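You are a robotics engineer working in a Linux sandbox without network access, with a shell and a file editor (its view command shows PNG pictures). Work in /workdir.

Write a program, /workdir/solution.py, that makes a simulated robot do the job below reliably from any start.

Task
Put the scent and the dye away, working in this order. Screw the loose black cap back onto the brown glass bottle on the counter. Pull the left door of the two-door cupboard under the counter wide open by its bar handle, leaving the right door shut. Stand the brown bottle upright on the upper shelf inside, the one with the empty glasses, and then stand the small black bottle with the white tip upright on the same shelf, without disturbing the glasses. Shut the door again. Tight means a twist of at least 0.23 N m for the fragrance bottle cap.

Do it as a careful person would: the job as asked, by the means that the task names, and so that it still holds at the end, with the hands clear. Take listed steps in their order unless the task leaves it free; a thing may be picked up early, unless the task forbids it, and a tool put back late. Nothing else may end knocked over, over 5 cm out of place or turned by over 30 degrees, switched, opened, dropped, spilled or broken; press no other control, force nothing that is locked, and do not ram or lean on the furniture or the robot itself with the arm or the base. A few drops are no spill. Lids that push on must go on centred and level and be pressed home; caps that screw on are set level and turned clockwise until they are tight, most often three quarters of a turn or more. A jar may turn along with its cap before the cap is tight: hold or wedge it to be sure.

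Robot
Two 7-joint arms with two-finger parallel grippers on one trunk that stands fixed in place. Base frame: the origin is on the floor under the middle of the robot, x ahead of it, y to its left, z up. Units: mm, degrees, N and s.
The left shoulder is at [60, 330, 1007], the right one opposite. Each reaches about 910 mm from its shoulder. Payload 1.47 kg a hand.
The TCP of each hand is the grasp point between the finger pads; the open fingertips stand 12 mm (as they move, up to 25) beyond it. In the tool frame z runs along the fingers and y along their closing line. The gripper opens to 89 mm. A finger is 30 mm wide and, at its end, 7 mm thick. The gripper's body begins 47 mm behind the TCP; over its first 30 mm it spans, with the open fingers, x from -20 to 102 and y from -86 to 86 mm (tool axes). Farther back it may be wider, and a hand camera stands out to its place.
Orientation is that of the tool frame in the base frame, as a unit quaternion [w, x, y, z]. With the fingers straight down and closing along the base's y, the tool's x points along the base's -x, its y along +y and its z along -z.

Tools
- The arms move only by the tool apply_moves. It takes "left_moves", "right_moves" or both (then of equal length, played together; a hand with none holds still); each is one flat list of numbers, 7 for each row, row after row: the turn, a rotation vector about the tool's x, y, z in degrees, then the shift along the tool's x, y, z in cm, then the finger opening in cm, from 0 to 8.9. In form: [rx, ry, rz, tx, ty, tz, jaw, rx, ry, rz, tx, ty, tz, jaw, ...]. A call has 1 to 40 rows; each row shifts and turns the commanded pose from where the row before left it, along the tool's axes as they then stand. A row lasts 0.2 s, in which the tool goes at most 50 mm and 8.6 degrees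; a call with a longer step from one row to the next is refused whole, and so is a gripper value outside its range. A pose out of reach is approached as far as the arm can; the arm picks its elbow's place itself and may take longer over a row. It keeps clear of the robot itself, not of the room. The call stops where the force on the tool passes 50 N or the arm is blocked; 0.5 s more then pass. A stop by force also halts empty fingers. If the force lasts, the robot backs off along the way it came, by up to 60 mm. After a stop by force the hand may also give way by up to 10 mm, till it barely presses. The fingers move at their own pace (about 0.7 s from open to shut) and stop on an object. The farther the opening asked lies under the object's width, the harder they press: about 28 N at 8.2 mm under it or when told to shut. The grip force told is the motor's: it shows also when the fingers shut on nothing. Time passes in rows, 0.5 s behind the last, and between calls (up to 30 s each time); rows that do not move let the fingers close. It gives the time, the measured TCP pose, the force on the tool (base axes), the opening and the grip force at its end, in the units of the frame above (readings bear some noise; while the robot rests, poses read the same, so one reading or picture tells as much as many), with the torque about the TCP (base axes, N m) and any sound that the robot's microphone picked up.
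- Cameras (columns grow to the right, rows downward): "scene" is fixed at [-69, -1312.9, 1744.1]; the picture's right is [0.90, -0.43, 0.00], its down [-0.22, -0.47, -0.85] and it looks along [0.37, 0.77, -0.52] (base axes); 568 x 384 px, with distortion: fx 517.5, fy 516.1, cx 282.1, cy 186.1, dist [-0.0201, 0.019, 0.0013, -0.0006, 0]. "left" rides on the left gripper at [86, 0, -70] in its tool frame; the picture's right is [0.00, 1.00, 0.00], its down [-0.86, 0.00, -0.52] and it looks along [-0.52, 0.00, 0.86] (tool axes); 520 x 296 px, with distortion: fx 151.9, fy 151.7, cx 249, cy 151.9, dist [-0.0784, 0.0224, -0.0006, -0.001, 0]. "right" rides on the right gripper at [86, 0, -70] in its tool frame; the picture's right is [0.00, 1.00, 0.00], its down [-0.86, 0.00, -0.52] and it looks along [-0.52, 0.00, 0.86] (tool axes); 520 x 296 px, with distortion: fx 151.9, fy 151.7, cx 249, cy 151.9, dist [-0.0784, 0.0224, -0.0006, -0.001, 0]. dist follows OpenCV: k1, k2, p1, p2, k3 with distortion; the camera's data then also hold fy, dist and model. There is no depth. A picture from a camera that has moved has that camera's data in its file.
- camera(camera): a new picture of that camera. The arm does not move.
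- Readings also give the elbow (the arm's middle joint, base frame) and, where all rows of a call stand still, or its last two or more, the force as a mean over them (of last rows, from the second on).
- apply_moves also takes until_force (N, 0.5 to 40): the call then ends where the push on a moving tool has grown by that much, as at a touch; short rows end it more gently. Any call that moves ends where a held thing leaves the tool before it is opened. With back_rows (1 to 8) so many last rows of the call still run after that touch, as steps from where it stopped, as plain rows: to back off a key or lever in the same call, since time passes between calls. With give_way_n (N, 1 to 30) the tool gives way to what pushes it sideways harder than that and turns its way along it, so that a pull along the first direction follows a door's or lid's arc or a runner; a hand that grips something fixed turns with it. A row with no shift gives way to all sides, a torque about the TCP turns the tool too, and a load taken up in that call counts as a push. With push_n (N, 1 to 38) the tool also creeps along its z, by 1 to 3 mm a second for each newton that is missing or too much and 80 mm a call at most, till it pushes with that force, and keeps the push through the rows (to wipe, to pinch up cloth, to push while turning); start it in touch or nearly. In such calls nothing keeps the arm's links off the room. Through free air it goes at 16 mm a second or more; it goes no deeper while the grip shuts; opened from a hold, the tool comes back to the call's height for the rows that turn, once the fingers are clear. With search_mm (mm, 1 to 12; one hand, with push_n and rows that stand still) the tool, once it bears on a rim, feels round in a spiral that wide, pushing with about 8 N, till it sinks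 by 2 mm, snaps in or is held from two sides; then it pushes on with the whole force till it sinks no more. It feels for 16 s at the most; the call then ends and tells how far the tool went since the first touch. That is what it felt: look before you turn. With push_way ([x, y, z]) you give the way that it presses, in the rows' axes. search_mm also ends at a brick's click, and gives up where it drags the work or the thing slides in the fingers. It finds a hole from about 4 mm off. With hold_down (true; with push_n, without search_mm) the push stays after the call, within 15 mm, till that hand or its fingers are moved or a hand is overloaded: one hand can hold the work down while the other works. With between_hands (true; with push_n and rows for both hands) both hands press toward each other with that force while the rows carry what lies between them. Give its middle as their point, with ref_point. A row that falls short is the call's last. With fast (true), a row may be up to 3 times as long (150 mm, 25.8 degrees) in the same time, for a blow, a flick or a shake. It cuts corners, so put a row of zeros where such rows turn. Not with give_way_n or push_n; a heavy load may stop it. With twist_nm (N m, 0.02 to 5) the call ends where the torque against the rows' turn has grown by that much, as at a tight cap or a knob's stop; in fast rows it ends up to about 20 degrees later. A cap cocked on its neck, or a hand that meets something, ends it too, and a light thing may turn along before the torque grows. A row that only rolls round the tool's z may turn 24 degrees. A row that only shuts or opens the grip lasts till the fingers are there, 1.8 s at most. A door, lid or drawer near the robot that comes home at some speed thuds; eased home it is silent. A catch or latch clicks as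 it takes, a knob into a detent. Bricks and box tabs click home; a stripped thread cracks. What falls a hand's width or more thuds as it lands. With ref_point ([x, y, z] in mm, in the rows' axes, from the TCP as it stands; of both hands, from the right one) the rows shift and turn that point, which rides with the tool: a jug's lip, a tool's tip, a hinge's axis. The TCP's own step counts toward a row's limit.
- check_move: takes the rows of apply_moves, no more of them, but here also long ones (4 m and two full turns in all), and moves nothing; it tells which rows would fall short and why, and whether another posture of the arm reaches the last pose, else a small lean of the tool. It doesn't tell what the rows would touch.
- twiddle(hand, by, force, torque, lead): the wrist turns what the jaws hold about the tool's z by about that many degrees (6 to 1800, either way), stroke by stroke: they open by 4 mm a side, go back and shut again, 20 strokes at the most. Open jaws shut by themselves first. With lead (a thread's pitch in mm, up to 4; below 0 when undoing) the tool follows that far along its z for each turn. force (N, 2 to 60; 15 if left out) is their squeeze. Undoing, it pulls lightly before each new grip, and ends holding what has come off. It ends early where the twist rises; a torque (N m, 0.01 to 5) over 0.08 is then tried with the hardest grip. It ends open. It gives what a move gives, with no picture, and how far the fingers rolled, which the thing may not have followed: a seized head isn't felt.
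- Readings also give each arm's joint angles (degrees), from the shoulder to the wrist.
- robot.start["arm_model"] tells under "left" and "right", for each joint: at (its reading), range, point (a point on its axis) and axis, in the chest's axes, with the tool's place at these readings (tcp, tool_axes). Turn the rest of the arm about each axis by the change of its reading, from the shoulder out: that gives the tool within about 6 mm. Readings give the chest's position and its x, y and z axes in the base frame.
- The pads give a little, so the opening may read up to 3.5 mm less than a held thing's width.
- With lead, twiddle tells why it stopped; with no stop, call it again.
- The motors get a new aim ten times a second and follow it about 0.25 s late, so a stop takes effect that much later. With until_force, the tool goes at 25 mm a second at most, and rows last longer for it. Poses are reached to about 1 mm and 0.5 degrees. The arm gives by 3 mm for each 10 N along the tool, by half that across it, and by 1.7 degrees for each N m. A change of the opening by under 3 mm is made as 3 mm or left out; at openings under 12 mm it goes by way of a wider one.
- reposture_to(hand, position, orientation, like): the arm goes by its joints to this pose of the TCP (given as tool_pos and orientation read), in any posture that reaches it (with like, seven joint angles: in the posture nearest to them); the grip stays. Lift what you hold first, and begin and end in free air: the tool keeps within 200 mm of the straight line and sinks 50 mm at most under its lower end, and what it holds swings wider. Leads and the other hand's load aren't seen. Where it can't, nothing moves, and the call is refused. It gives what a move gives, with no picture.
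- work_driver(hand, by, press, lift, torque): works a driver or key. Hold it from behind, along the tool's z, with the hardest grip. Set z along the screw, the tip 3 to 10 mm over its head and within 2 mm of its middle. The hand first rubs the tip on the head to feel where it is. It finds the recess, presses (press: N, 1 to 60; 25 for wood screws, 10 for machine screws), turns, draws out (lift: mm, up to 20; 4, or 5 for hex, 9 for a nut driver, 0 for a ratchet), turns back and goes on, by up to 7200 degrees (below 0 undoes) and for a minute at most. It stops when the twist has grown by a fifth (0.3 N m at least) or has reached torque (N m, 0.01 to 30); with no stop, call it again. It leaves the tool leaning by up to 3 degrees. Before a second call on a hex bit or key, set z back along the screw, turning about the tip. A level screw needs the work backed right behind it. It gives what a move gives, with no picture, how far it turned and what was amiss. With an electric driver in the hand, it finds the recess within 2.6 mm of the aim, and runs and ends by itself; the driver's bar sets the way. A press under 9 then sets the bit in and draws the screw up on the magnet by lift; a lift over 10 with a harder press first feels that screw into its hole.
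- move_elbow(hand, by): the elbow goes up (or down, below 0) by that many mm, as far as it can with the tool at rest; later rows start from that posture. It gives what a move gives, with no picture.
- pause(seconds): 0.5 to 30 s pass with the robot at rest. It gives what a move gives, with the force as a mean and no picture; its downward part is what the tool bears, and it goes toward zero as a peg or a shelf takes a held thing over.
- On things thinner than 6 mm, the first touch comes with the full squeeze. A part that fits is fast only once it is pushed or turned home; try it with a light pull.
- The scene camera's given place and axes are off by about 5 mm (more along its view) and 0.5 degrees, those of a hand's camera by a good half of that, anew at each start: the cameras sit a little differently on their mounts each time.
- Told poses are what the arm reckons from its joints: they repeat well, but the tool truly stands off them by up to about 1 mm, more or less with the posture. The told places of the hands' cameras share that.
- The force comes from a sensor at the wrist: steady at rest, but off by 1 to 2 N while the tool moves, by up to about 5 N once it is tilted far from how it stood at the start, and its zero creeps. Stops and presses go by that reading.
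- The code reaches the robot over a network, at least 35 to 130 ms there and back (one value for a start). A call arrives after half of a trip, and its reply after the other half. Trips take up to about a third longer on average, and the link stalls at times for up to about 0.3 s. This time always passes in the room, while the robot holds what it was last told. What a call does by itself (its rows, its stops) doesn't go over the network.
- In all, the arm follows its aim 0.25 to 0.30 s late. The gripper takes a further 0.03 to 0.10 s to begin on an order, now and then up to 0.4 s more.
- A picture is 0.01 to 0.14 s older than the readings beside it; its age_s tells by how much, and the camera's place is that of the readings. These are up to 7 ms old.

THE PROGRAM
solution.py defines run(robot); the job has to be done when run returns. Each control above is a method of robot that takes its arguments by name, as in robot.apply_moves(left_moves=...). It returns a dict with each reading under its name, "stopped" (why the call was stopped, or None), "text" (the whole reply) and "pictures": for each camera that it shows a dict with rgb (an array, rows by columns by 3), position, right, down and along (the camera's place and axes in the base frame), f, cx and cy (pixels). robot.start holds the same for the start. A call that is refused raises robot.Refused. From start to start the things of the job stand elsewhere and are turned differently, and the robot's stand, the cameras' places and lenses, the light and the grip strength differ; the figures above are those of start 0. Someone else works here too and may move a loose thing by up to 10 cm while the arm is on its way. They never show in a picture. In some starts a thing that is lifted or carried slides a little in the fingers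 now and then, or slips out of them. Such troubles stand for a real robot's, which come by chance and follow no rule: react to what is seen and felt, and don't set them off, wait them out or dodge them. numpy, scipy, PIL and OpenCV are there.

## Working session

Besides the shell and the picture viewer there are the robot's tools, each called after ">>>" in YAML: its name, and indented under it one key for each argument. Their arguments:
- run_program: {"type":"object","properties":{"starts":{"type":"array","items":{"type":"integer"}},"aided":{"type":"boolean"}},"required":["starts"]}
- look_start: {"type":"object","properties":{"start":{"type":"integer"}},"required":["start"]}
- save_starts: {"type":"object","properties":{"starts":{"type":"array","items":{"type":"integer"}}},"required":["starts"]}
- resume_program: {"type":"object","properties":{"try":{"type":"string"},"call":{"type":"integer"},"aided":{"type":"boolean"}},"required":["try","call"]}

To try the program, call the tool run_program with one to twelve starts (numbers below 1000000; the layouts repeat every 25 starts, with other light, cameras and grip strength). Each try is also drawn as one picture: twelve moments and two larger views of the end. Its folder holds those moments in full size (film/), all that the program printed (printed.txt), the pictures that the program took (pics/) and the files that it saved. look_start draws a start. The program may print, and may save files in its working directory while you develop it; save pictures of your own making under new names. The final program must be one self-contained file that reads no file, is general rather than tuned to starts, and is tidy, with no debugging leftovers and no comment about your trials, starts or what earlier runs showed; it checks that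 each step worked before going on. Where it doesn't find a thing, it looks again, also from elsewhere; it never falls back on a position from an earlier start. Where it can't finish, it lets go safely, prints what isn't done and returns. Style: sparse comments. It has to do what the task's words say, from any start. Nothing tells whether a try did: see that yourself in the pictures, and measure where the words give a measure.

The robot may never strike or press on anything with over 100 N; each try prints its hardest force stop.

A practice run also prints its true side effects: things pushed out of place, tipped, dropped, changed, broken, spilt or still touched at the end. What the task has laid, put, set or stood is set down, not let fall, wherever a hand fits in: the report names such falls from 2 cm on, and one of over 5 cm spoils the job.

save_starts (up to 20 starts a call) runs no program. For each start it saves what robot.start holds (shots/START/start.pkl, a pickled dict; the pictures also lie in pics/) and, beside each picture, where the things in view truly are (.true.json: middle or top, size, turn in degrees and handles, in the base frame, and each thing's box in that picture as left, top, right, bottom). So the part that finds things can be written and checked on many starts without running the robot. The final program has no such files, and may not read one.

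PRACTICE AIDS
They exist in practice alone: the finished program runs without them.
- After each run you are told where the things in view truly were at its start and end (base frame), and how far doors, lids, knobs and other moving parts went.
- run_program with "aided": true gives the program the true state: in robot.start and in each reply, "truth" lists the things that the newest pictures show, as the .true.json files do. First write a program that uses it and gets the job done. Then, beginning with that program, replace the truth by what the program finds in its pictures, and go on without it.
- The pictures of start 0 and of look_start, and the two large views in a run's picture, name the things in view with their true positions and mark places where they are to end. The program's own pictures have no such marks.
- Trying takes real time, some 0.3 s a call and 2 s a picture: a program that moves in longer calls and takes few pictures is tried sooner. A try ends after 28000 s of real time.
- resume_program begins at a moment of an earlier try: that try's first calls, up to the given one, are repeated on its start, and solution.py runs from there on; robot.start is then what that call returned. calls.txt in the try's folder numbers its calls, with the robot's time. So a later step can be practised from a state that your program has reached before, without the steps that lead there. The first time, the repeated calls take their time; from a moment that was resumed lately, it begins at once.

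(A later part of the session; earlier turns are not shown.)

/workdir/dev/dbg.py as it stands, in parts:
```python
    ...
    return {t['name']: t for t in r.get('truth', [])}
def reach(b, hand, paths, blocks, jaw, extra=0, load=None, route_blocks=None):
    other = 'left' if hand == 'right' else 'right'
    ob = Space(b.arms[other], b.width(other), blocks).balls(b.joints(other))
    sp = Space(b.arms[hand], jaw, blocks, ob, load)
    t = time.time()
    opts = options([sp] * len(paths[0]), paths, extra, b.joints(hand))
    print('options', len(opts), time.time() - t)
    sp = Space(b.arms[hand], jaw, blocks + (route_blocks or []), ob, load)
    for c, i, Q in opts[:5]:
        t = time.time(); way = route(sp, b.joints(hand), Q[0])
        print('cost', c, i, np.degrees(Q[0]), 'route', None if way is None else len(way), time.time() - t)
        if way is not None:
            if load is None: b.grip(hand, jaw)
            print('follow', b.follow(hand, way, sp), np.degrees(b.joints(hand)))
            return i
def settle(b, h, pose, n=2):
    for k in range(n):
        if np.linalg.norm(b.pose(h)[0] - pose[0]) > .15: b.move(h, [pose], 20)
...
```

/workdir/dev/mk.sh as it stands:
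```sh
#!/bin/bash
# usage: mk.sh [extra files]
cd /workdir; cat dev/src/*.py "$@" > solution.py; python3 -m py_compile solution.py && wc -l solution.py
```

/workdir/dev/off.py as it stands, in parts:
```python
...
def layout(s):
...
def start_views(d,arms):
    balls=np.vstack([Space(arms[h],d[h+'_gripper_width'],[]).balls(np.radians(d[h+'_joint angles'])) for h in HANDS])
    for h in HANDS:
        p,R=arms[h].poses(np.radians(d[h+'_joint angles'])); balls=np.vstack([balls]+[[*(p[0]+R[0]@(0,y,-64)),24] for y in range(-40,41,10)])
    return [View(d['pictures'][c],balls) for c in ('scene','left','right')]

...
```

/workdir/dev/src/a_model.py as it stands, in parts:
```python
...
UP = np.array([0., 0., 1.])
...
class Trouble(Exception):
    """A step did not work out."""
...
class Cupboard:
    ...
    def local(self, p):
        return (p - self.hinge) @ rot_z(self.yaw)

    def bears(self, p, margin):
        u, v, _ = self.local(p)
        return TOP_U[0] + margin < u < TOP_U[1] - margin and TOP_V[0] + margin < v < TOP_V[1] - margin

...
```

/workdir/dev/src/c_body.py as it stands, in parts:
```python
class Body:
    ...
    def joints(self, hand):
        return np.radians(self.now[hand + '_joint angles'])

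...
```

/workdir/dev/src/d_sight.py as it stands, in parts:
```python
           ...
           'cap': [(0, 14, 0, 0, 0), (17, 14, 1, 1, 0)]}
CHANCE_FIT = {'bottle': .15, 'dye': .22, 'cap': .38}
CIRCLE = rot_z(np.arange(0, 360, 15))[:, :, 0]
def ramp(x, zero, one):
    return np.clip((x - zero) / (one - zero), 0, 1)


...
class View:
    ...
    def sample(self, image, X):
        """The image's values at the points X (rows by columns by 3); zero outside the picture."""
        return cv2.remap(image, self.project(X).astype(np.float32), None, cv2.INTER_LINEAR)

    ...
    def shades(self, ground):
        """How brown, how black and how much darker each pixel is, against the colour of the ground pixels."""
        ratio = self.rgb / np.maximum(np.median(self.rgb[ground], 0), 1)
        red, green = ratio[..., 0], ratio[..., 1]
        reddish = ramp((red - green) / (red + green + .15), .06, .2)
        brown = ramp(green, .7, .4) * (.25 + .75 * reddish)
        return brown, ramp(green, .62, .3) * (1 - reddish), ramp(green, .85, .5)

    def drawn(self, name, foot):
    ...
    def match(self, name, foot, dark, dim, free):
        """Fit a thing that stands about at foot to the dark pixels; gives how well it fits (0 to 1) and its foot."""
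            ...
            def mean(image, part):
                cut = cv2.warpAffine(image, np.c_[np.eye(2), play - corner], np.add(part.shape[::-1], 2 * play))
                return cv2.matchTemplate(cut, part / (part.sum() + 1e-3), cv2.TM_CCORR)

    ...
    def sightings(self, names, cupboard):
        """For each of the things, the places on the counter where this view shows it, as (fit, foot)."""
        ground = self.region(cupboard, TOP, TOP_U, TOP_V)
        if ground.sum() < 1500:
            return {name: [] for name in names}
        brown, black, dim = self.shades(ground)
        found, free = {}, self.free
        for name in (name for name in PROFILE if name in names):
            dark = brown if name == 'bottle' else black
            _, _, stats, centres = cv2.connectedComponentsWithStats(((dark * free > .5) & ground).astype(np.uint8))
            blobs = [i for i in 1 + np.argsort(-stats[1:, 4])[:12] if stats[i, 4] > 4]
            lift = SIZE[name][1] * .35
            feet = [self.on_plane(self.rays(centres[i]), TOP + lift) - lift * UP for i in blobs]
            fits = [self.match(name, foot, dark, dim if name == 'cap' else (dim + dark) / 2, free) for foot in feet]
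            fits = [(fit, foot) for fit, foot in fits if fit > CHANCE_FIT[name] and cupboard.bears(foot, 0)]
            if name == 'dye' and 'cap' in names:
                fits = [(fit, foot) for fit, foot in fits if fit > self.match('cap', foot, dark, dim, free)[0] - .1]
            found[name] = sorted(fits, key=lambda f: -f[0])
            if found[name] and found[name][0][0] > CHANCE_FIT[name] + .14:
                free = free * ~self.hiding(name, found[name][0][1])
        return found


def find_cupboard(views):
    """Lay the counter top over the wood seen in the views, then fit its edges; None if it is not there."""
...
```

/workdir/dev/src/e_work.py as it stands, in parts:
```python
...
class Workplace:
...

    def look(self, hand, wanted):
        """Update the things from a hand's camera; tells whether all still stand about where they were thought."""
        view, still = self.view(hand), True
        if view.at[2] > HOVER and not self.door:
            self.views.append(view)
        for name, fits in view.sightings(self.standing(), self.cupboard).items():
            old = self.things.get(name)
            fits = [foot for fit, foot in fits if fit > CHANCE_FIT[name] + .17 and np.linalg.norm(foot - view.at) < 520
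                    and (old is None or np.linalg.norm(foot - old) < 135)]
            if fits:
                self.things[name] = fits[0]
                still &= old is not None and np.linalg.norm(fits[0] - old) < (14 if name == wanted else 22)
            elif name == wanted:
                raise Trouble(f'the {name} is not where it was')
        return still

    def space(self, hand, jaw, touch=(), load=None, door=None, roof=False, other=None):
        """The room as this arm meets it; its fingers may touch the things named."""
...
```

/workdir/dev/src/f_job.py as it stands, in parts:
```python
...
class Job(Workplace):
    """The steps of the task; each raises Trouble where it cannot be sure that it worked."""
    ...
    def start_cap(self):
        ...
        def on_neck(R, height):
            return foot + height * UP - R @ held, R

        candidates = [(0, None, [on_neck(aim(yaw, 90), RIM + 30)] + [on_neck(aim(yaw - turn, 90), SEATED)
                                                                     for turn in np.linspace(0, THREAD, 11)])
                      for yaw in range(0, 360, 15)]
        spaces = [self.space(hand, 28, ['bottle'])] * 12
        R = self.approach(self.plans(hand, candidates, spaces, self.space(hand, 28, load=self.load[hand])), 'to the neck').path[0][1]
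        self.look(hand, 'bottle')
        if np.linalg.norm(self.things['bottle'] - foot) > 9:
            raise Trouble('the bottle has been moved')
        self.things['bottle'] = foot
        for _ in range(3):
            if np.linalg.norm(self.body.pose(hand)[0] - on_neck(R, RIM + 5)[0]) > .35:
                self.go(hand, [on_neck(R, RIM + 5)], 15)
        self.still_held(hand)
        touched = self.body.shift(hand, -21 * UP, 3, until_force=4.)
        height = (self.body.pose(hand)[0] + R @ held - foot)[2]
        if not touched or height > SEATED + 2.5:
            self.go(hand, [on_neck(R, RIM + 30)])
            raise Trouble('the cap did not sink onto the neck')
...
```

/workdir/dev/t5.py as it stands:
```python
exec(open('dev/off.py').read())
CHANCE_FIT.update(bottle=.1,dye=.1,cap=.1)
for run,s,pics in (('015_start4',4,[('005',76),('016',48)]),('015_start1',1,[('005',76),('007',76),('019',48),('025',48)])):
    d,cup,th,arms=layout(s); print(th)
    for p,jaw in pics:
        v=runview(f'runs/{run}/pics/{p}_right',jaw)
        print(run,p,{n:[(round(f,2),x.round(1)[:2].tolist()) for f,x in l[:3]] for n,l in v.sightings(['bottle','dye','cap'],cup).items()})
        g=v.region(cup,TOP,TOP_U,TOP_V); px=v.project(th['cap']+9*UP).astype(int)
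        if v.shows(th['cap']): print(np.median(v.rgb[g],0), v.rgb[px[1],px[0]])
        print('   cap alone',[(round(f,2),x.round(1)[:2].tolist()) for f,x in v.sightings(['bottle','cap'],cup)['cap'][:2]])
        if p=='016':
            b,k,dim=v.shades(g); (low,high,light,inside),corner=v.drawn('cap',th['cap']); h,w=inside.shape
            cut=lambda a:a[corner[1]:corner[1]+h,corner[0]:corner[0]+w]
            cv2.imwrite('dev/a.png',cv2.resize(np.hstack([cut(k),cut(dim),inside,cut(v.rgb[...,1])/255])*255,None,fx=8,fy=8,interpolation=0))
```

View /workdir/dev/a.png

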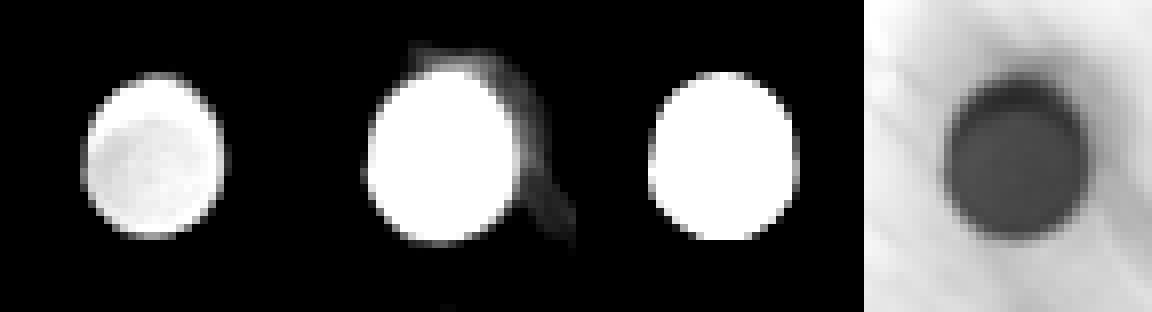

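```bash
cd /workdir; cat dev/t2.py; python3 - <<'EOF'
s=open('dev/src/d_sight.py').read()
s=s.replace('''            if name == 'dye' and 'cap' in names:
                fits = [(fit, foot) for fit, foot in fits if fit > self.match('cap', foot, dark, dim, free)[0] - .1]
''','')
s=s.replace('''        """How brown, how black and how much darker each pixel is, against the colour of the ground pixels."""''','''        """How brown, how black, how much darker and how white each pixel is, against the ground pixels' colour."""''')
s=s.replace('''        red, green = ratio[..., 0], ratio[..., 1]
''','''        red, green, blue = np.moveaxis(ratio, 2, 0)
''')
s=s.replace('''        return brown, ramp(green, .62, .3) * (1 - reddish), ramp(green, .85, .5)
''','''        white = ramp(blue / (red + .01), 1.02, 1.12) * ramp(green, .5, .7)
        return brown, ramp(green, .64, .38) * (1 - reddish), ramp(green, .8, .45), white
''')
s=s.replace("brown, black, dim = self.shades","brown, black, dim, white = self.shades")
s=s.replace('''            fits = [(fit, foot) for fit, foot in fits if fit > CHANCE''','''            if name == 'dye':
                tip = np.linspace(68, 86, 7)[None, :, None] * UP
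                fits = [(fit - .5 * ramp(self.sample(free * (1 - white), foot + tip).mean(), .6, .95), foot) for fit, foot in fits]
            fits = [(fit, foot) for fit, foot in fits if fit > CHANCE''')
open('dev/src/d_sight.py','w').write(s)
s=open('dev/t5.py').read()
s=s[:s.index("        if p=='016'")]
open('dev/t5.py','w').write(s)
EOF
python3 dev/t5.py; python3 dev/t2.py 2>&1 | tail -50 | cut -c1-200
```

```text
exec(open('dev/off.py').read())
from PIL import Image
import os
ims=[]; out=[]
for s in sorted(map(int,os.listdir('shots'))):
    d,cup,th,arms=layout(s); V=start_views(d,arms); c=find_cupboard(V)
    T=find_things(V,c,th); B=find_clutter(V,c,T)
    out.append(f"{s}:"+','.join(f"{np.linalg.norm(T[n]-th[n]):.0f}" if n in T else 'NONE' for n in th))
    if s<30:
        X=cup.at(np.arange(600,-60,-4.)[:,None],np.arange(520,-800,-4.),TOP)
        im=np.ascontiguousarray(V[0].sample(V[0].rgb,X).astype(np.uint8))
        for b in B:
            m=(distance_to(X+UP,[b])<1).astype(np.uint8); cs,_=cv2.findContours(m,0,1); cv2.drawContours(im,cs,-1,(255,0,0),1)
            cv2.putText(im,str(int(b[7]-TOP)),tuple(cs[0][0,0]),0,.35,(0,0,255),1)
        cv2.putText(im,str(s),(2,160),0,.5,(255,255,0),1); ims.append(im)
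print('  '.join(out))
Image.fromarray(np.vstack([np.hstack(ims[i:i+5]) for i in range(0,25,5)])).save('dev/a.png')
{'bottle': array([621., -80., 910.]), 'dye': array([716.,  80., 910.]), 'cap': array([ 660., -170.,  910.])}
015_start4 005 {'bottle': [(0.54, [622.0, -80.9])], 'dye': [(np.float32(0.73), [719.0, 84.5]), (np.float32(0.13), [1035.3, 50.2])], 'cap': [(0.87, [661.6, -171.9]), (0.47, [1065.5, 90.7]), (0.11, [790.0, -493.6])]}
[214. 199. 177.] [50. 50. 50.]
   cap alone [(0.87, [661.6, -171.9]), (0.47, [1065.5, 90.7])]
015_start4 016 {'bottle': [(0.53, [615.6, -80.6]), (0.52, [615.7, -80.6])], 'dye': [(np.float32(0.19), [660.4, -171.8])], 'cap': [(0.82, [661.1, -171.1]), (0.18, [940.2, -266.9]), (0.18, [940.3, -267.0])]}
[242. 225. 201.] [74. 74. 79.]
   cap alone [(0.82, [661.1, -171.1]), (0.18, [940.2, -266.9])]
{'bottle': array([783., -77., 910.]), 'dye': array([710.,  63., 910.]), 'cap': array([ 710., -220.,  910.])}
015_start1 005 {'bottle': [(0.49, [782.2, -75.5]), (0.49, [782.3, -75.5])], 'dye': [(np.float32(0.77), [708.7, 62.5])], 'cap': [(0.44, [1049.7, 44.9]), (0.41, [1080.2, -15.4])]}
[181. 173. 149.] [166. 174. 178.]
   cap alone [(0.47, [710.2, 61.3]), (0.44, [1049.7, 44.9])]
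015_start1 007 {'bottle': [(0.54, [781.3, -76.2]), (0.54, [781.3, -76.2]), (0.54, [781.2, -76.3])], 'dye': [(np.float32(0.81), [708.5, 61.3]), (np.float32(0.11), [1072.0, 16.1]), (np.float32(0.11), [1071.8, 16.1])], 'cap': [(0.53, [1094.5, 66.5]), (0.52, [1094.6, 66.5]), (0.52, [1123.7, -2.6])]}
   cap alone [(0.54, [708.8, 60.8]), (0.53, [1094.5, 66.5])]
015_start1 019 {'bottle': [(0.55, [633.3, -87.6])], 'dye': [(np.float32(0.35), [707.2, 61.7]), (np.float32(0.11), [912.5, -317.4])], 'cap': [(0.79, [707.9, -220.3]), (0.22, [924.4, -254.6]), (0.22, [923.8, -254.6])]}
[173. 165. 141.] [57. 60. 62.]
   cap alone [(0.79, [707.9, -220.3]), (0.56, [701.6, 98.9])]
015_start1 025 {'bottle': [(0.56, [633.4, -87.7])], 'dye': [(np.float32(0.39), [707.1, 61.6]), (np.float32(0.21), [937.2, -323.0]), (np.float32(0.13), [938.3, -323.0])], 'cap': [(0.74, [708.0, -220.3]), (0.23, [943.8, -352.4]), (0.23, [943.7, -353.0])]}
[174. 166. 142.] [61. 66. 68.]
   cap alone [(0.74, [708.0, -220.3]), (0.55, [707.4, 61.1])]
0:4,6,1  1:13,8,4  2:11,7,4  3:4,6,4  4:9,4,4  5:8,7,10  6:2,6,13  7:6,3,4  8:1,1,3  9:12,1,5  10:8,6,4  11:9,2,5  12:4,4,8  13:14,7,6  14:8,4,2  15:4,3,9  16:6,8,4  17:15,12,9  18:9,4,8  19:1,3,2  20
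```

```bash
cd /workdir; python3 dev/t2.py 2>&1 | fold -w 180; python3 - <<'EOF'
s=open('dev/src/e_work.py').read()
old=s[s.index("            if fits:\n                self.things[name] = fits[0]"):s.index("        return still\n")]
new='''            if fits:
                moved = old is None or np.linalg.norm(fits[0] - old) > 16
                if moved or name == wanted:
                    self.things[name] = fits[0]
                still &= not moved
            elif name == wanted:
                raise Trouble(f'the {name} is not where it was')
'''
s=s.replace(old,new)
s=s.replace("def look(self, hand, wanted):","def look(self, hand, wanted=None):")
open('dev/src/e_work.py','w').write(s)
s=open('dev/src/f_job.py').read()
s=s.replace('''        self.look(hand, 'bottle')
        if np.linalg.norm(self.things['bottle'] - foot) > 9:
            raise Trouble('the bottle has been moved')
        self.things['bottle'] = foot
''','''        if not self.look(hand, 'bottle'):
            raise Trouble('things have been moved')
        self.things['bottle'] = foot
''')
open('dev/src/f_job.py','w').write(s)
s=open('dev/dbg.py').read()
a=s.index('def reach('); b=s.index('def settle')
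s=s[:a]+s[b:]
s=s.replace("MODEL =",'''_look, _approach, _survey = Job.look, Job.approach, Job.survey
def _look2(self, hand, wanted=None):
    self.body.n += 1
    try: return _look(self, hand, wanted)
    finally: print('   look', self.body.n, wanted, {n: f.round(1)[:2].tolist() for n, f in self.things.items()})
def _survey2(self, pictures=None):
    try: return _survey(self, pictures)
    finally: print('   survey', self.cupboard and (self.cupboard.hinge, self.cupboard.yaw), {n: f.round(1)[:2].tolist() for n, f in self.things.items()})
def _approach2(self, plans, purpose):
    p = _approach(self, plans, purpose)
    print(f'  > {p.hand} {purpose} n{len(plans)} cost {p.cost:.1f} lead {bool(p.lead)} tag {np.round(p.tag) if p.tag is not None else ""} q {np.degrees(p.joints[0]).round()} dev {np.degrees(np.abs(self.body.joints(p.hand) - p.joints[0]).max()):.1f}')
    return p
Job.look, Job.approach, Job.survey = _look2, _approach2, _survey2
MODEL =''',1)
s=s.replace('''{r['stopped'] or ''}''','''{(r['stopped'] or '')[:75]}''')
open('dev/dbg.py','w').write(s)
EOF
grep -n "if VERBOSE" dev/dbg.py; dev/mk.sh dev/dbg.py
```

```text
0:4,6,1  1:13,8,4  2:11,7,4  3:4,6,4  4:9,4,4  5:8,7,10  6:2,6,13  7:6,3,4  8:1,1,3  9:12,1,5  10:8,6,4  11:9,2,5  12:4,4,8  13:14,7,6  14:8,4,2  15:4,3,9  16:6,8,4  17:15,12,9  18
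:9,4,8  19:1,3,2  20:20,4,5  21:15,7,4  22:0,2,6  23:7,5,1  24:3,2,6  30:9,7,4  31:1,1,455  33:10,6,3  35:4,4,4  38:3,7,2  42:7,3,1  44:7,10,11  46:6,4,13  55:3,9,2  56:4,5,7  63:4
,7,1  67:5,6,7  69:7,6,452  71:23,7,10  80:7,5,2  88:2,1,4  92:2,3,3  96:22,4,6  105:5,6,11  117:11,8,7
20:    if VERBOSE: print(f"   #{self.n} t{r['time_s']} {tool[:6]} {h[0]}{n or ''} {kk or ''}{dev} p{r[h+'_tool_pos']} F{r[h+'_force']} T{r[h+'_wrist_torque']} w{r[h+'_gripper_width']}/{r[h+'_grip_force']:.0f}", r['stopped'] or '', *[l for l in extra_text(r) if l != r['stopped']][:3])
1544 solution.py
```

```bash
cd /workdir; cat > dev/t6.py <<'EOF'
exec(open('dev/off.py').read())
import os
for s in map(int,sys.argv[1:]) if sys.argv[1:] else sorted(map(int,os.listdir('shots'))):
    d,cup,th,arms=layout(s); V=start_views(d,arms); c=find_cupboard(V)
    S=[v.sightings(th,c) for v in V]; out=[]
    for n in th:
        out.append(n[0]+':'+' '.join('%.2f/%.2f'%(max([f for f,x in k[n] if np.linalg.norm(x-th[n])<45]+[0]),max([f for f,x in k[n] if np.linalg.norm(x-th[n])>=45]+[0])) for k in S).replace('0.00','----').replace('0.','.'))
    print(s,'  '.join(out))
    if sys.argv[1:]: print([[(round(f,2),cup.local(x).round()[:2].tolist()) for f,x in k['cap']] for k in S])
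EOF
python3 dev/t6.py 31 69; python3 dev/t6.py
```

```text
31 b:.59/---- ----/---- .54/----  d:.53/---- ----/---- .61/----  c:.84/.43 ----/.67 ----/.55
[[(0.84, [83.0, -403.0]), (0.43, [400.0, -127.0]), (0.41, [445.0, -161.0]), (0.41, [445.0, -162.0])], [(0.67, [489.0, -185.0]), (0.67, [490.0, -185.0])], [(0.55, [474.0, -145.0])]]
69 b:.78/---- .16/---- .60/----  d:.73/---- .55/---- ----/----  c:----/.45 ----/.57 .73/.59
[[(0.45, [453.0, -121.0]), (0.44, [454.0, -121.0])], [(0.57, [493.0, -186.0]), (0.55, [492.0, -185.0])], [(0.73, [78.0, -400.0]), (0.59, [479.0, -190.0])]]
0 b:.70/---- ----/---- .57/----  d:.65/---- .52/---- ----/----  c:.78/.44 .63/.53 .74/.59
1 b:.76/---- ----/---- .36/----  d:.78/---- .63/---- ----/----  c:.87/.50 .75/---- .75/.50
2 b:.65/---- .55/---- .33/----  d:.78/---- .36/---- ----/----  c:.86/.47 ----/.56 .76/.59
3 b:.55/---- ----/---- .45/----  d:.73/---- .61/---- ----/----  c:.84/.49 ----/.63 .72/.51
4 b:.76/---- ----/---- .65/----  d:.74/---- .51/---- ----/----  c:.82/.43 .67/.45 .73/.57
5 b:.73/---- .65/---- ----/.23  d:.62/---- .53/---- .57/----  c:.82/.41 .57/.46 ----/.38
6 b:.61/---- .57/---- .51/----  d:----/---- ----/---- .61/----  c:.81/.47 ----/---- ----/.53
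7 b:.65/---- .46/---- .39/----  d:.67/---- .49/---- .57/----  c:.82/---- .71/.40 .72/.63
8 b:.60/---- .53/---- .44/----  d:.29/---- .54/---- .60/----  c:.86/.68 .66/.39 .75/.39
9 b:.63/---- ----/---- ----/----  d:.77/---- .64/---- .67/----  c:.85/.46 .71/.58 ----/.54
10 b:.43/---- .39/---- .23/----  d:.74/---- .46/---- ----/----  c:.81/.47 .65/.50 .60/.44
11 b:.64/---- .19/---- .44/----  d:.66/---- .57/---- ----/----  c:.85/.39 .62/.63 .67/.60
12 b:.72/---- .76/---- ----/----  d:.75/---- .62/---- .70/----  c:.85/.47 ----/---- .74/----
13 b:.39/---- ----/.23 .52/----  d:.30/---- .61/---- ----/----  c:.81/.43 .77/.44 .65/.55
14 b:.70/---- .54/---- .20/----  d:.68/---- .53/---- ----/----  c:.84/.48 .68/.57 .74/.61
15 b:.71/---- .55/---- ----/----  d:.73/---- .44/---- .56/----  c:.82/---- ----/.49 .56/----
16 b:.66/---- .60/---- .39/----  d:.76/---- .55/---- ----/----  c:.87/.55 .45/.55 .64/.50
17 b:.75/---- ----/---- .75/----  d:.73/---- .52/---- ----/----  c:.85/.48 ----/.45 .83/.61
18 b:.53/---- .31/---- .46/----  d:.69/---- .51/---- ----/----  c:.78/.43 ----/.50 .64/----
19 b:.68/---- .61/---- .63/----  d:.76/---- .59/---- ----/----  c:----/.46 ----/.52 .76/----
20 b:.56/---- ----/---- .43/----  d:.71/---- .52/---- ----/----  c:.81/.46 .55/.49 .65/----
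21 b:.60/---- .37/---- ----/----  d:.45/---- .38/---- ----/----  c:.83/.48 ----/.55 .57/.49
22 b:.71/---- ----/---- .57/----  d:.75/---- .63/---- .28/----  c:.88/.45 .72/.42 .67/.49
23 b:.71/---- .48/---- .66/----  d:.71/---- .56/---- ----/----  c:.83/.45 .78/.52 .85/.49
24 b:.69/---- ----/---- .69/----  d:.75/.48 .62/---- ----/----  c:.86/---- .55/.52 .77/----
30 b:.68/---- ----/---- .50/----  d:.73/---- ----/---- .69/----  c:.84/.47 .63/---- ----/.46
31 b:.59/---- ----/---- .54/----  d:.53/---- ----/---- .61/----  c:.84/.43 ----/.67 ----/.55
33 b:.61/---- ----/---- ----/----  d:.62/---- .50/---- .49/----  c:.80/---- .62/---- .69/.53
35 b:.23/---- .49/---- .47/----  d:.53/---- .65/.22 ----/.46  c:.63/.50 .78/.53 .79/.47
38 b:.62/---- .68/---- .53/----  d:----/---- .61/---- ----/----  c:.88/.57 .73/.59 .67/.50
42 b:.61/---- ----/---- ----/----  d:.67/.22 .57/---- .59/----  c:.80/.40 ----/---- .74/.50
44 b:.45/---- ----/---- .61/----  d:.62/.34 .51/---- ----/----  c:.80/.39 ----/.59 .70/----
46 b:.68/---- .46/---- .32/----  d:.66/---- .53/---- ----/----  c:.84/.56 ----/.57 .74/----
55 b:.63/---- .55/---- .59/----  d:.67/---- ----/---- .62/----  c:.81/---- .50/---- ----/.48
56 b:.59/---- ----/---- .59/----  d:----/---- ----/---- .57/----  c:.78/.49 ----/---- ----/----
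63 b:.57/---- .56/---- .65/----  d:----/---- .48/---- ----/----  c:.85/.44 .70/.44 .84/.48
67 b:.71/---- ----/---- ----/----  d:.70/---- .57/---- .45/----  c:.82/.49 ----/.42 .61/.50
69 b:.78/---- .16/---- .60/----  d:.73/---- .55/---- ----/----  c:----/.45 ----/.57 .73/.59
71 b:.63/---- .46/---- ----/----  d:.65/---- .53/---- ----/----  c:.84/.46 ----/.53 .61/.55
80 b:.61/---- .57/---- .68/----  d:.74/---- .35/---- .69/----  c:.86/.40 .52/.61 ----/.56
88 b:.53/---- .69/---- .67/----  d:.32/---- .56/---- .59/----  c:.85/.52 .75/.56 .79/.58
92 b:.73/---- ----/---- .67/----  d:.71/---- .52/---- ----/----  c:.84/.42 ----/---- .76/.59
96 b:.76/---- .42/---- ----/----  d:.72/---- .45/---- ----/----  c:.87/.48 ----/.56 .70/.47
105 b:.66/---- .45/---- ----/.26  d:.67/---- ----/---- .51/----  c:.78/.45 .56/.44 ----/----
117 b:.80/---- ----/---- .73/----  d:.73/---- .63/---- ----/.26  c:.85/.45 ----/.38 .81/.60
```

```bash
cd /workdir; python3 - <<'EOF'
s=open('dev/src/d_sight.py').read()
s=s.replace("CHANCE_FIT = {'bottle': .15, 'dye': .22, 'cap': .38}","CHANCE_FIT = {'bottle': .15, 'dye': .22, 'cap': .47}\nDEEPEST = 390.  # no hand reaches farther in over the counter")
s=s.replace("if fit > CHANCE_FIT[name] and cupboard.bears(foot, 0)]","if fit > CHANCE_FIT[name] and cupboard.bears(foot, 0)\n                    and cupboard.local(foot)[0] < DEEPEST]")
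open('dev/src/d_sight.py','w').write(s)
s=open('dev/src/e_work.py').read()
s=s.replace("CHANCE_FIT[name] + .17","CHANCE_FIT[name] + .12")
open('dev/src/e_work.py','w').write(s)
s=open('dev/dbg.py').read()
s=s.replace("r['stopped'] or '', *[l","(r['stopped'] or '')[:70], *[l[:150]")
open('dev/dbg.py','w').write(s)
EOF
python3 dev/t2.py 2>&1 | fold -w 180;  dev/mk.sh dev/dbg.py
```

```text
0:4,6,1  1:13,8,4  2:11,7,4  3:4,6,4  4:9,4,4  5:8,7,10  6:2,6,13  7:6,3,4  8:1,1,3  9:12,1,5  10:8,6,4  11:9,2,5  12:4,4,8  13:14,7,6  14:8,4,2  15:4,3,9  16:6,8,6  17:15,12,9  18
:9,4,8  19:1,3,2  20:20,4,5  21:15,7,4  22:0,2,6  23:7,5,1  24:3,2,6  30:9,7,4  31:1,1,6  33:10,6,3  35:4,4,4  38:3,7,2  42:7,3,1  44:7,10,11  46:6,4,13  55:3,9,2  56:4,5,7  63:4,7
,1  67:5,6,7  69:7,6,9  71:23,7,10  80:7,5,2  88:2,1,4  92:2,3,3  96:22,4,6  105:5,6,11  117:11,8,7
1546 solution.py
```

>>> run_program:
  starts: [4,1]

```text
start 4: the program ran to its end; ended at 281 s after 115 calls; force stops 0; side effects: none; picture: runs/016_start4/film.png
truly, at the start (base frame, mm): lemon fragrance bottle middle [621.0, -80.0, 960.0], turned 100.0 degrees; left wax counter cupboard door middle [582.0, 36.0, 510.0], turned to 0.0 degrees (shut 0.0, open 94.0); dye bottle middle [716.0, 80.0, 954.0], turned -90.0 degrees; fragrance bottle cap middle [660.0, -170.0, 919.0], turned -90.0 degrees; dropper cap middle [716.0, 80.0, 989.0], turned -90.0 degrees
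truly, at the end (base frame, mm): lemon fragrance bottle middle [688.0, 88.0, 569.0], turned 148.0 degrees; left wax counter cupboard door middle [582.0, 36.0, 510.0], turned to 0.0 degrees (shut 0.0, open 94.0); dye bottle middle [689.0, -32.0, 564.0], turned -122.0 degrees; dropper cap middle [689.0, -32.0, 599.0], turned -122.0 degrees; fragrance bottle cap middle [688.0, 88.0, 615.0], turned -154.0 degrees
truly, parts that move: left wax counter cupboard door turns from 0 (shut) to 94 (open) degrees: 0 at the start, 0 to 89.5 on the way, 0 at the end; right wax counter cupboard door turns from 0 (shut) to 94 (open) degrees: 0 at the start, 0 to 0 on the way, 0 at the end; second wax counter drawer slides from 0 (shut) to 475 (open) mm: 0 at the start, 0 to 0 on the way, 0 at the end; third wax counter drawer slides from 0 (shut) to 475 (open) mm: 0 at the start, 0 to 0 on the way, 0 at the end; top wax counter drawer slides from 0 (shut) to 475 (open) mm: 0 at the start, 0 to 0 on the way, 0 at the end
 0.3, -0.3] T[0.03, -0.05, -0.02] w58.1/0 
   look 91 dye {'dye': [716.6, 78.2], 'bottle': [688.7, 88.9]}
   #92 t233.1 apply_ r4  p[716.6, 77.7, 948.5] F[0.2, -0.4, 0.2] T[0.05, 0.04, 0.04] w58.1/0 
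   #93 t234.4 apply_ r1  p[716.5, 77.4, 948.4] F[0.1, -0.3, 0.0] T[0.04, 0.01, 0.02] w25.9/24 
   #94 t235.6 apply_ r3  p[716.2, 78.4, 977.9] F[0.1, -0.7, -0.5] T[0.07, -0.01, 0.07] w25.9/24 
   #95 t243.7 apply_ r30  p[470.5, 39.5, 592.6] F[-0.1, -0.4, 0.0] T[0.04, 0.03, 0.04] w25.9/24 
  > right to set the dye down n128 cost 2.2 lead True tag [689. -31. 520.] q [100.  81. -44. 101. -43.  25. 145.] dev 7.5
   #96 t246.5 apply_ r10  p[688.8, -31.6, 586.7] F[-0.1, -0.7, -0.2] T[0.06, 0.02, 0.08] w25.9/24 
   #97 t249.1 apply_ r11 {'until_force': 4.0} p[689.3, -30.0, 557.6] F[-0.1, 0.1, 1.1] T[0.06, 0.04, 0.03] w25.9/24 stopped in row 10 (right hand): the force on the tool changed by as mu
   #98 t250.3 apply_ r1  p[689.3, -30.1, 557.5] F[-0.2, -0.1, 0.3] T[0.03, 0.02, 0.01] w57.6/0 
   #99 t252.8 apply_ r9  p[469.3, 39.1, 613.5] F[0.1, -0.4, 0.3] T[0.06, 0.06, 0.03] w57.6/0 
   #100 t262.0 apply_ r32  p[222.5, 257.2, 933.6] F[-0.2, 0.2, 0.2] T[-0.02, -0.03, 0.01] w41.5/0 
  > right to the door n135 cost 1.6 lead True tag [819   0   1  42  88 180] q [100.  35. -35.  80.  19.  73. -29.] dev 4.3
   #101 t263.8 apply_ r6  p[224.1, 252.1, 825.1] F[-0.3, 0.1, 0.2] T[-0.02, -0.03, 0.01] w41.5/0 
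   #102 t265.8 apply_ r1  p[224.2, 252.9, 825.0] F[2.1, 0.2, 0.4] T[-0.06, -0.07, -0.02] w12.0/24 
   #103 t267.5 apply_ r5  p[228.9, 168.2, 824.8] F[4.2, 0.5, 0.0] T[0.05, -0.16, 0.01] w12.0/24 
   #104 t269.1 apply_ r5  p[253.8, 86.9, 824.7] F[8.5, 4.3, -0.1] T[-0.01, -0.22, 0.0] w12.0/24 
   #105 t270.9 apply_ r5  p[297.8, 14.6, 824.8] F[5.9, 4.5, -0.8] T[0.04, -0.16, -0.07] w12.0/24 
   #106 t272.6 apply_ r5  p[356.5, -45.0, 827.1] F[1.5, 2.3, 1.3] T[0.14, -0.03, 0.01] w12.0/24 
   #107 t274.2 apply_ r5  p[429.6, -90.6, 827.4] F[-0.9, -0.8, 9.9] T[0.08, -0.01, 0.06] w12.0/24 
   #108 t275.8 apply_ r5  p[514.3, -117.4, 824.9] F[1.2, -2.0, 12.7] T[0.06, -0.16, 0.04] w12.0/24 
   #109 t277.7 apply_ r11 {'until_force': 10.0} p[527.1, -119.3, 824.7] F[-0.7, -0.8, 1.4] T[0.04, 0.06, 0.07] w12.0/24 stopped in row 6 (right hand): the force on the tool changed by as muc heard: click
   #110 t278.9 apply_ r1  p[527.2, -119.3, 824.8] F[-0.4, -0.3, 0.4] T[0.05, 0.0, 0.04] w41.5/0 
   #111 t281.1 apply_ r4  p[446.7, -117.2, 897.7] F[-0.5, -0.2, 0.0] T[0.03, -0.04, 0.02] w41.5/0 
Done.

start 1: the program ran to its end; ended at 417 s after 191 calls; force stops 0; side effects: none; picture: runs/016_start1/film.png
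truly, at the start (base frame, mm): lemon fragrance bottle middle [783.0, -77.0, 960.0], turned -123.0 degrees; left wax counter cupboard door middle [632.0, -14.0, 510.0], turned to 0.0 degrees (shut 0.0, open 94.0); dye bottle middle [710.0, 63.0, 954.0], turned -90.0 degrees; dropper cap middle [710.0, 63.0, 989.0], turned -90.0 degrees
truly, at the end (base frame, mm): lemon fragrance bottle middle [703.0, 38.0, 569.0], turned -54.0 degrees; left wax counter cupboard door middle [430.0, 169.0, 510.0], turned to 89.6 degrees (shut 0.0, open 94.0); dye bottle middle [710.0, 63.0, 954.0], turned -90.0 degrees; dropper cap middle [710.0, 63.0, 989.0], turned -90.0 degrees; candle wick middle [987.0, -16.0, 973.0], turned 30.0 degrees; candle wick middle [1002.0, 2.0, 973.0], turned -10.0 degrees; candle wick middle [1003.0, -30.0, 973.0], turned -90.0 degrees; wick tin middle [1003.0, -14.0, 940.0], turned -90.0 degrees; candle wick middle [1019.0, -14.0, 973.0], turned -50.0 degrees; decoration mould middle [943.0, -291.0, 921.0], turned -78.0 degrees
truly, parts that move: left wax counter cupboard door turns from 0 (shut) to 94 (open) degrees: 0 at the start, 0 to 89.8 on the way, 89.6 at the end; right wax counter cupboard door turns from 0 (shut) to 94 (open) degrees: 0 at the start, 0 to 0 on the way, 0 at the end; second wax counter drawer slides from 0 (shut) to 475 (open) mm: 0 at the start, 0 to 0 on the way, 0 at the end; third wax counter drawer slides from 0 (shut) to 475 (open) mm: 0 at the start, 0 to 0 on the way, 0 at the end
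-0.1, -0.1, -1.8] T[0.04, -0.05, 0.01] w46.1/28 
   #159 t356.0 apply_ r2  p[495.2, -67.6, 595.9] F[-0.1, -0.1, -1.9] T[0.04, -0.05, 0.01] w46.1/27 
   #160 t356.8 apply_ r1  p[496.0, -67.7, 596.0] F[-0.1, -0.3, -1.8] T[0.06, -0.05, 0.04] w46.1/28 
  > right to set the bottle down n129 cost 2.1 lead False tag [701.  37. 520.] q [ 46.  77. -11. 123.   7. -71.  16.] dev 2.2
   #161 t359.4 apply_ r10  p[700.5, 36.9, 589.7] F[-0.2, 0.2, -1.8] T[0.02, -0.05, -0.01] w46.1/27 
   #162 t362.0 apply_ r11 {'until_force': 4.0} p[702.2, 37.3, 561.0] F[0.2, -0.2, -0.4] T[0.0, -0.05, 0.03] w46.1/28 stopped in row 10 (right hand): the force on the tool changed by as mu
   #163 t363.0 apply_ r1  p[701.2, 37.7, 560.9] F[0.1, -0.2, -0.4] T[0.05, -0.04, 0.04] w76.3/0 
   #164 t365.4 apply_ r9  p[496.5, -69.2, 615.8] F[-0.1, -0.2, -0.4] T[0.04, -0.06, 0.03] w76.3/0 
   #165 t381.6 apply_ r26  p[678.6, 8.0, 1073.7] F[0.0, -0.3, -0.7] T[0.1, -0.05, 0.02] w58.3/0 
  > right to the dye n264 cost 2.6 lead True tag [61. 36.] q [ 39.  20. -19.  93.  66.  40. -81.] dev 1.1
   look 166 dye {'dye': [708.6, 66.1], 'bottle': [701.2, 36.5]}
Trouble: the dye is not where it was.
   survey (array([621.2, 176.6,   0. ]), np.float64(-0.032634726613982694)) {'dye': [715.0, 64.5], 'bottle': [701.2, 36.5]}
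   #167 t393.6 apply_ r1  p[683.9, 8.3, 1075.9] F[-0.2, -0.2, -0.6] T[0.09, -0.06, 0.0] w58.3/0 
  > right to the dye n291 cost 2.9 lead True tag [61. 36.] q [ 39.  21. -21.  91.  67.  41. -81.] dev 0.4
   look 168 dye {'dye': [715.0, 64.5], 'bottle': [701.2, 36.5]}
Trouble: the dye is not where it was.
   survey (array([621.2, 176.6,   0. ]), np.float64(-0.032634726613982694)) {'dye': [714.8, 64.4], 'bottle': [701.2, 36.5]}
   #169 t405.5 apply_ r1  p[683.3, 8.0, 1075.5] F[-0.1, -0.2, -0.6] T[0.08, -0.05, 0.01] w58.3/0 
  > right to the dye n292 cost 2.8 lead True tag [61. 36.] q [ 39.  21. -20.  91.  67.  41. -81.] dev 0.4
   look 170 dye {'dye': [714.8, 64.4], 'bottle': [701.2, 36.5]}
Trouble: the dye is not where it was.
   survey (array([621.2, 176.6,   0. ]), np.float64(-0.032634726613982694)) {'dye': [714.8, 64.4], 'bottle': [701.2, 36.5]}
   #171 t417.1 apply_ r1  p[683.7, 7.4, 1073.9] F[-0.1, -0.2, -0.6] T[0.09, -0.04, 0.01] w58.3/0 
  > right to the dye n292 cost 2.9 lead True tag [61. 36.] q [ 39.  21. -20.  91.  67.  41. -81.] dev 0.1
   look 172 dye {'dye': [714.8, 64.4], 'bottle': [701.2, 36.5]}
Trouble: the dye is not where it was.
Not done: shelving the dye, shutting the door.
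```

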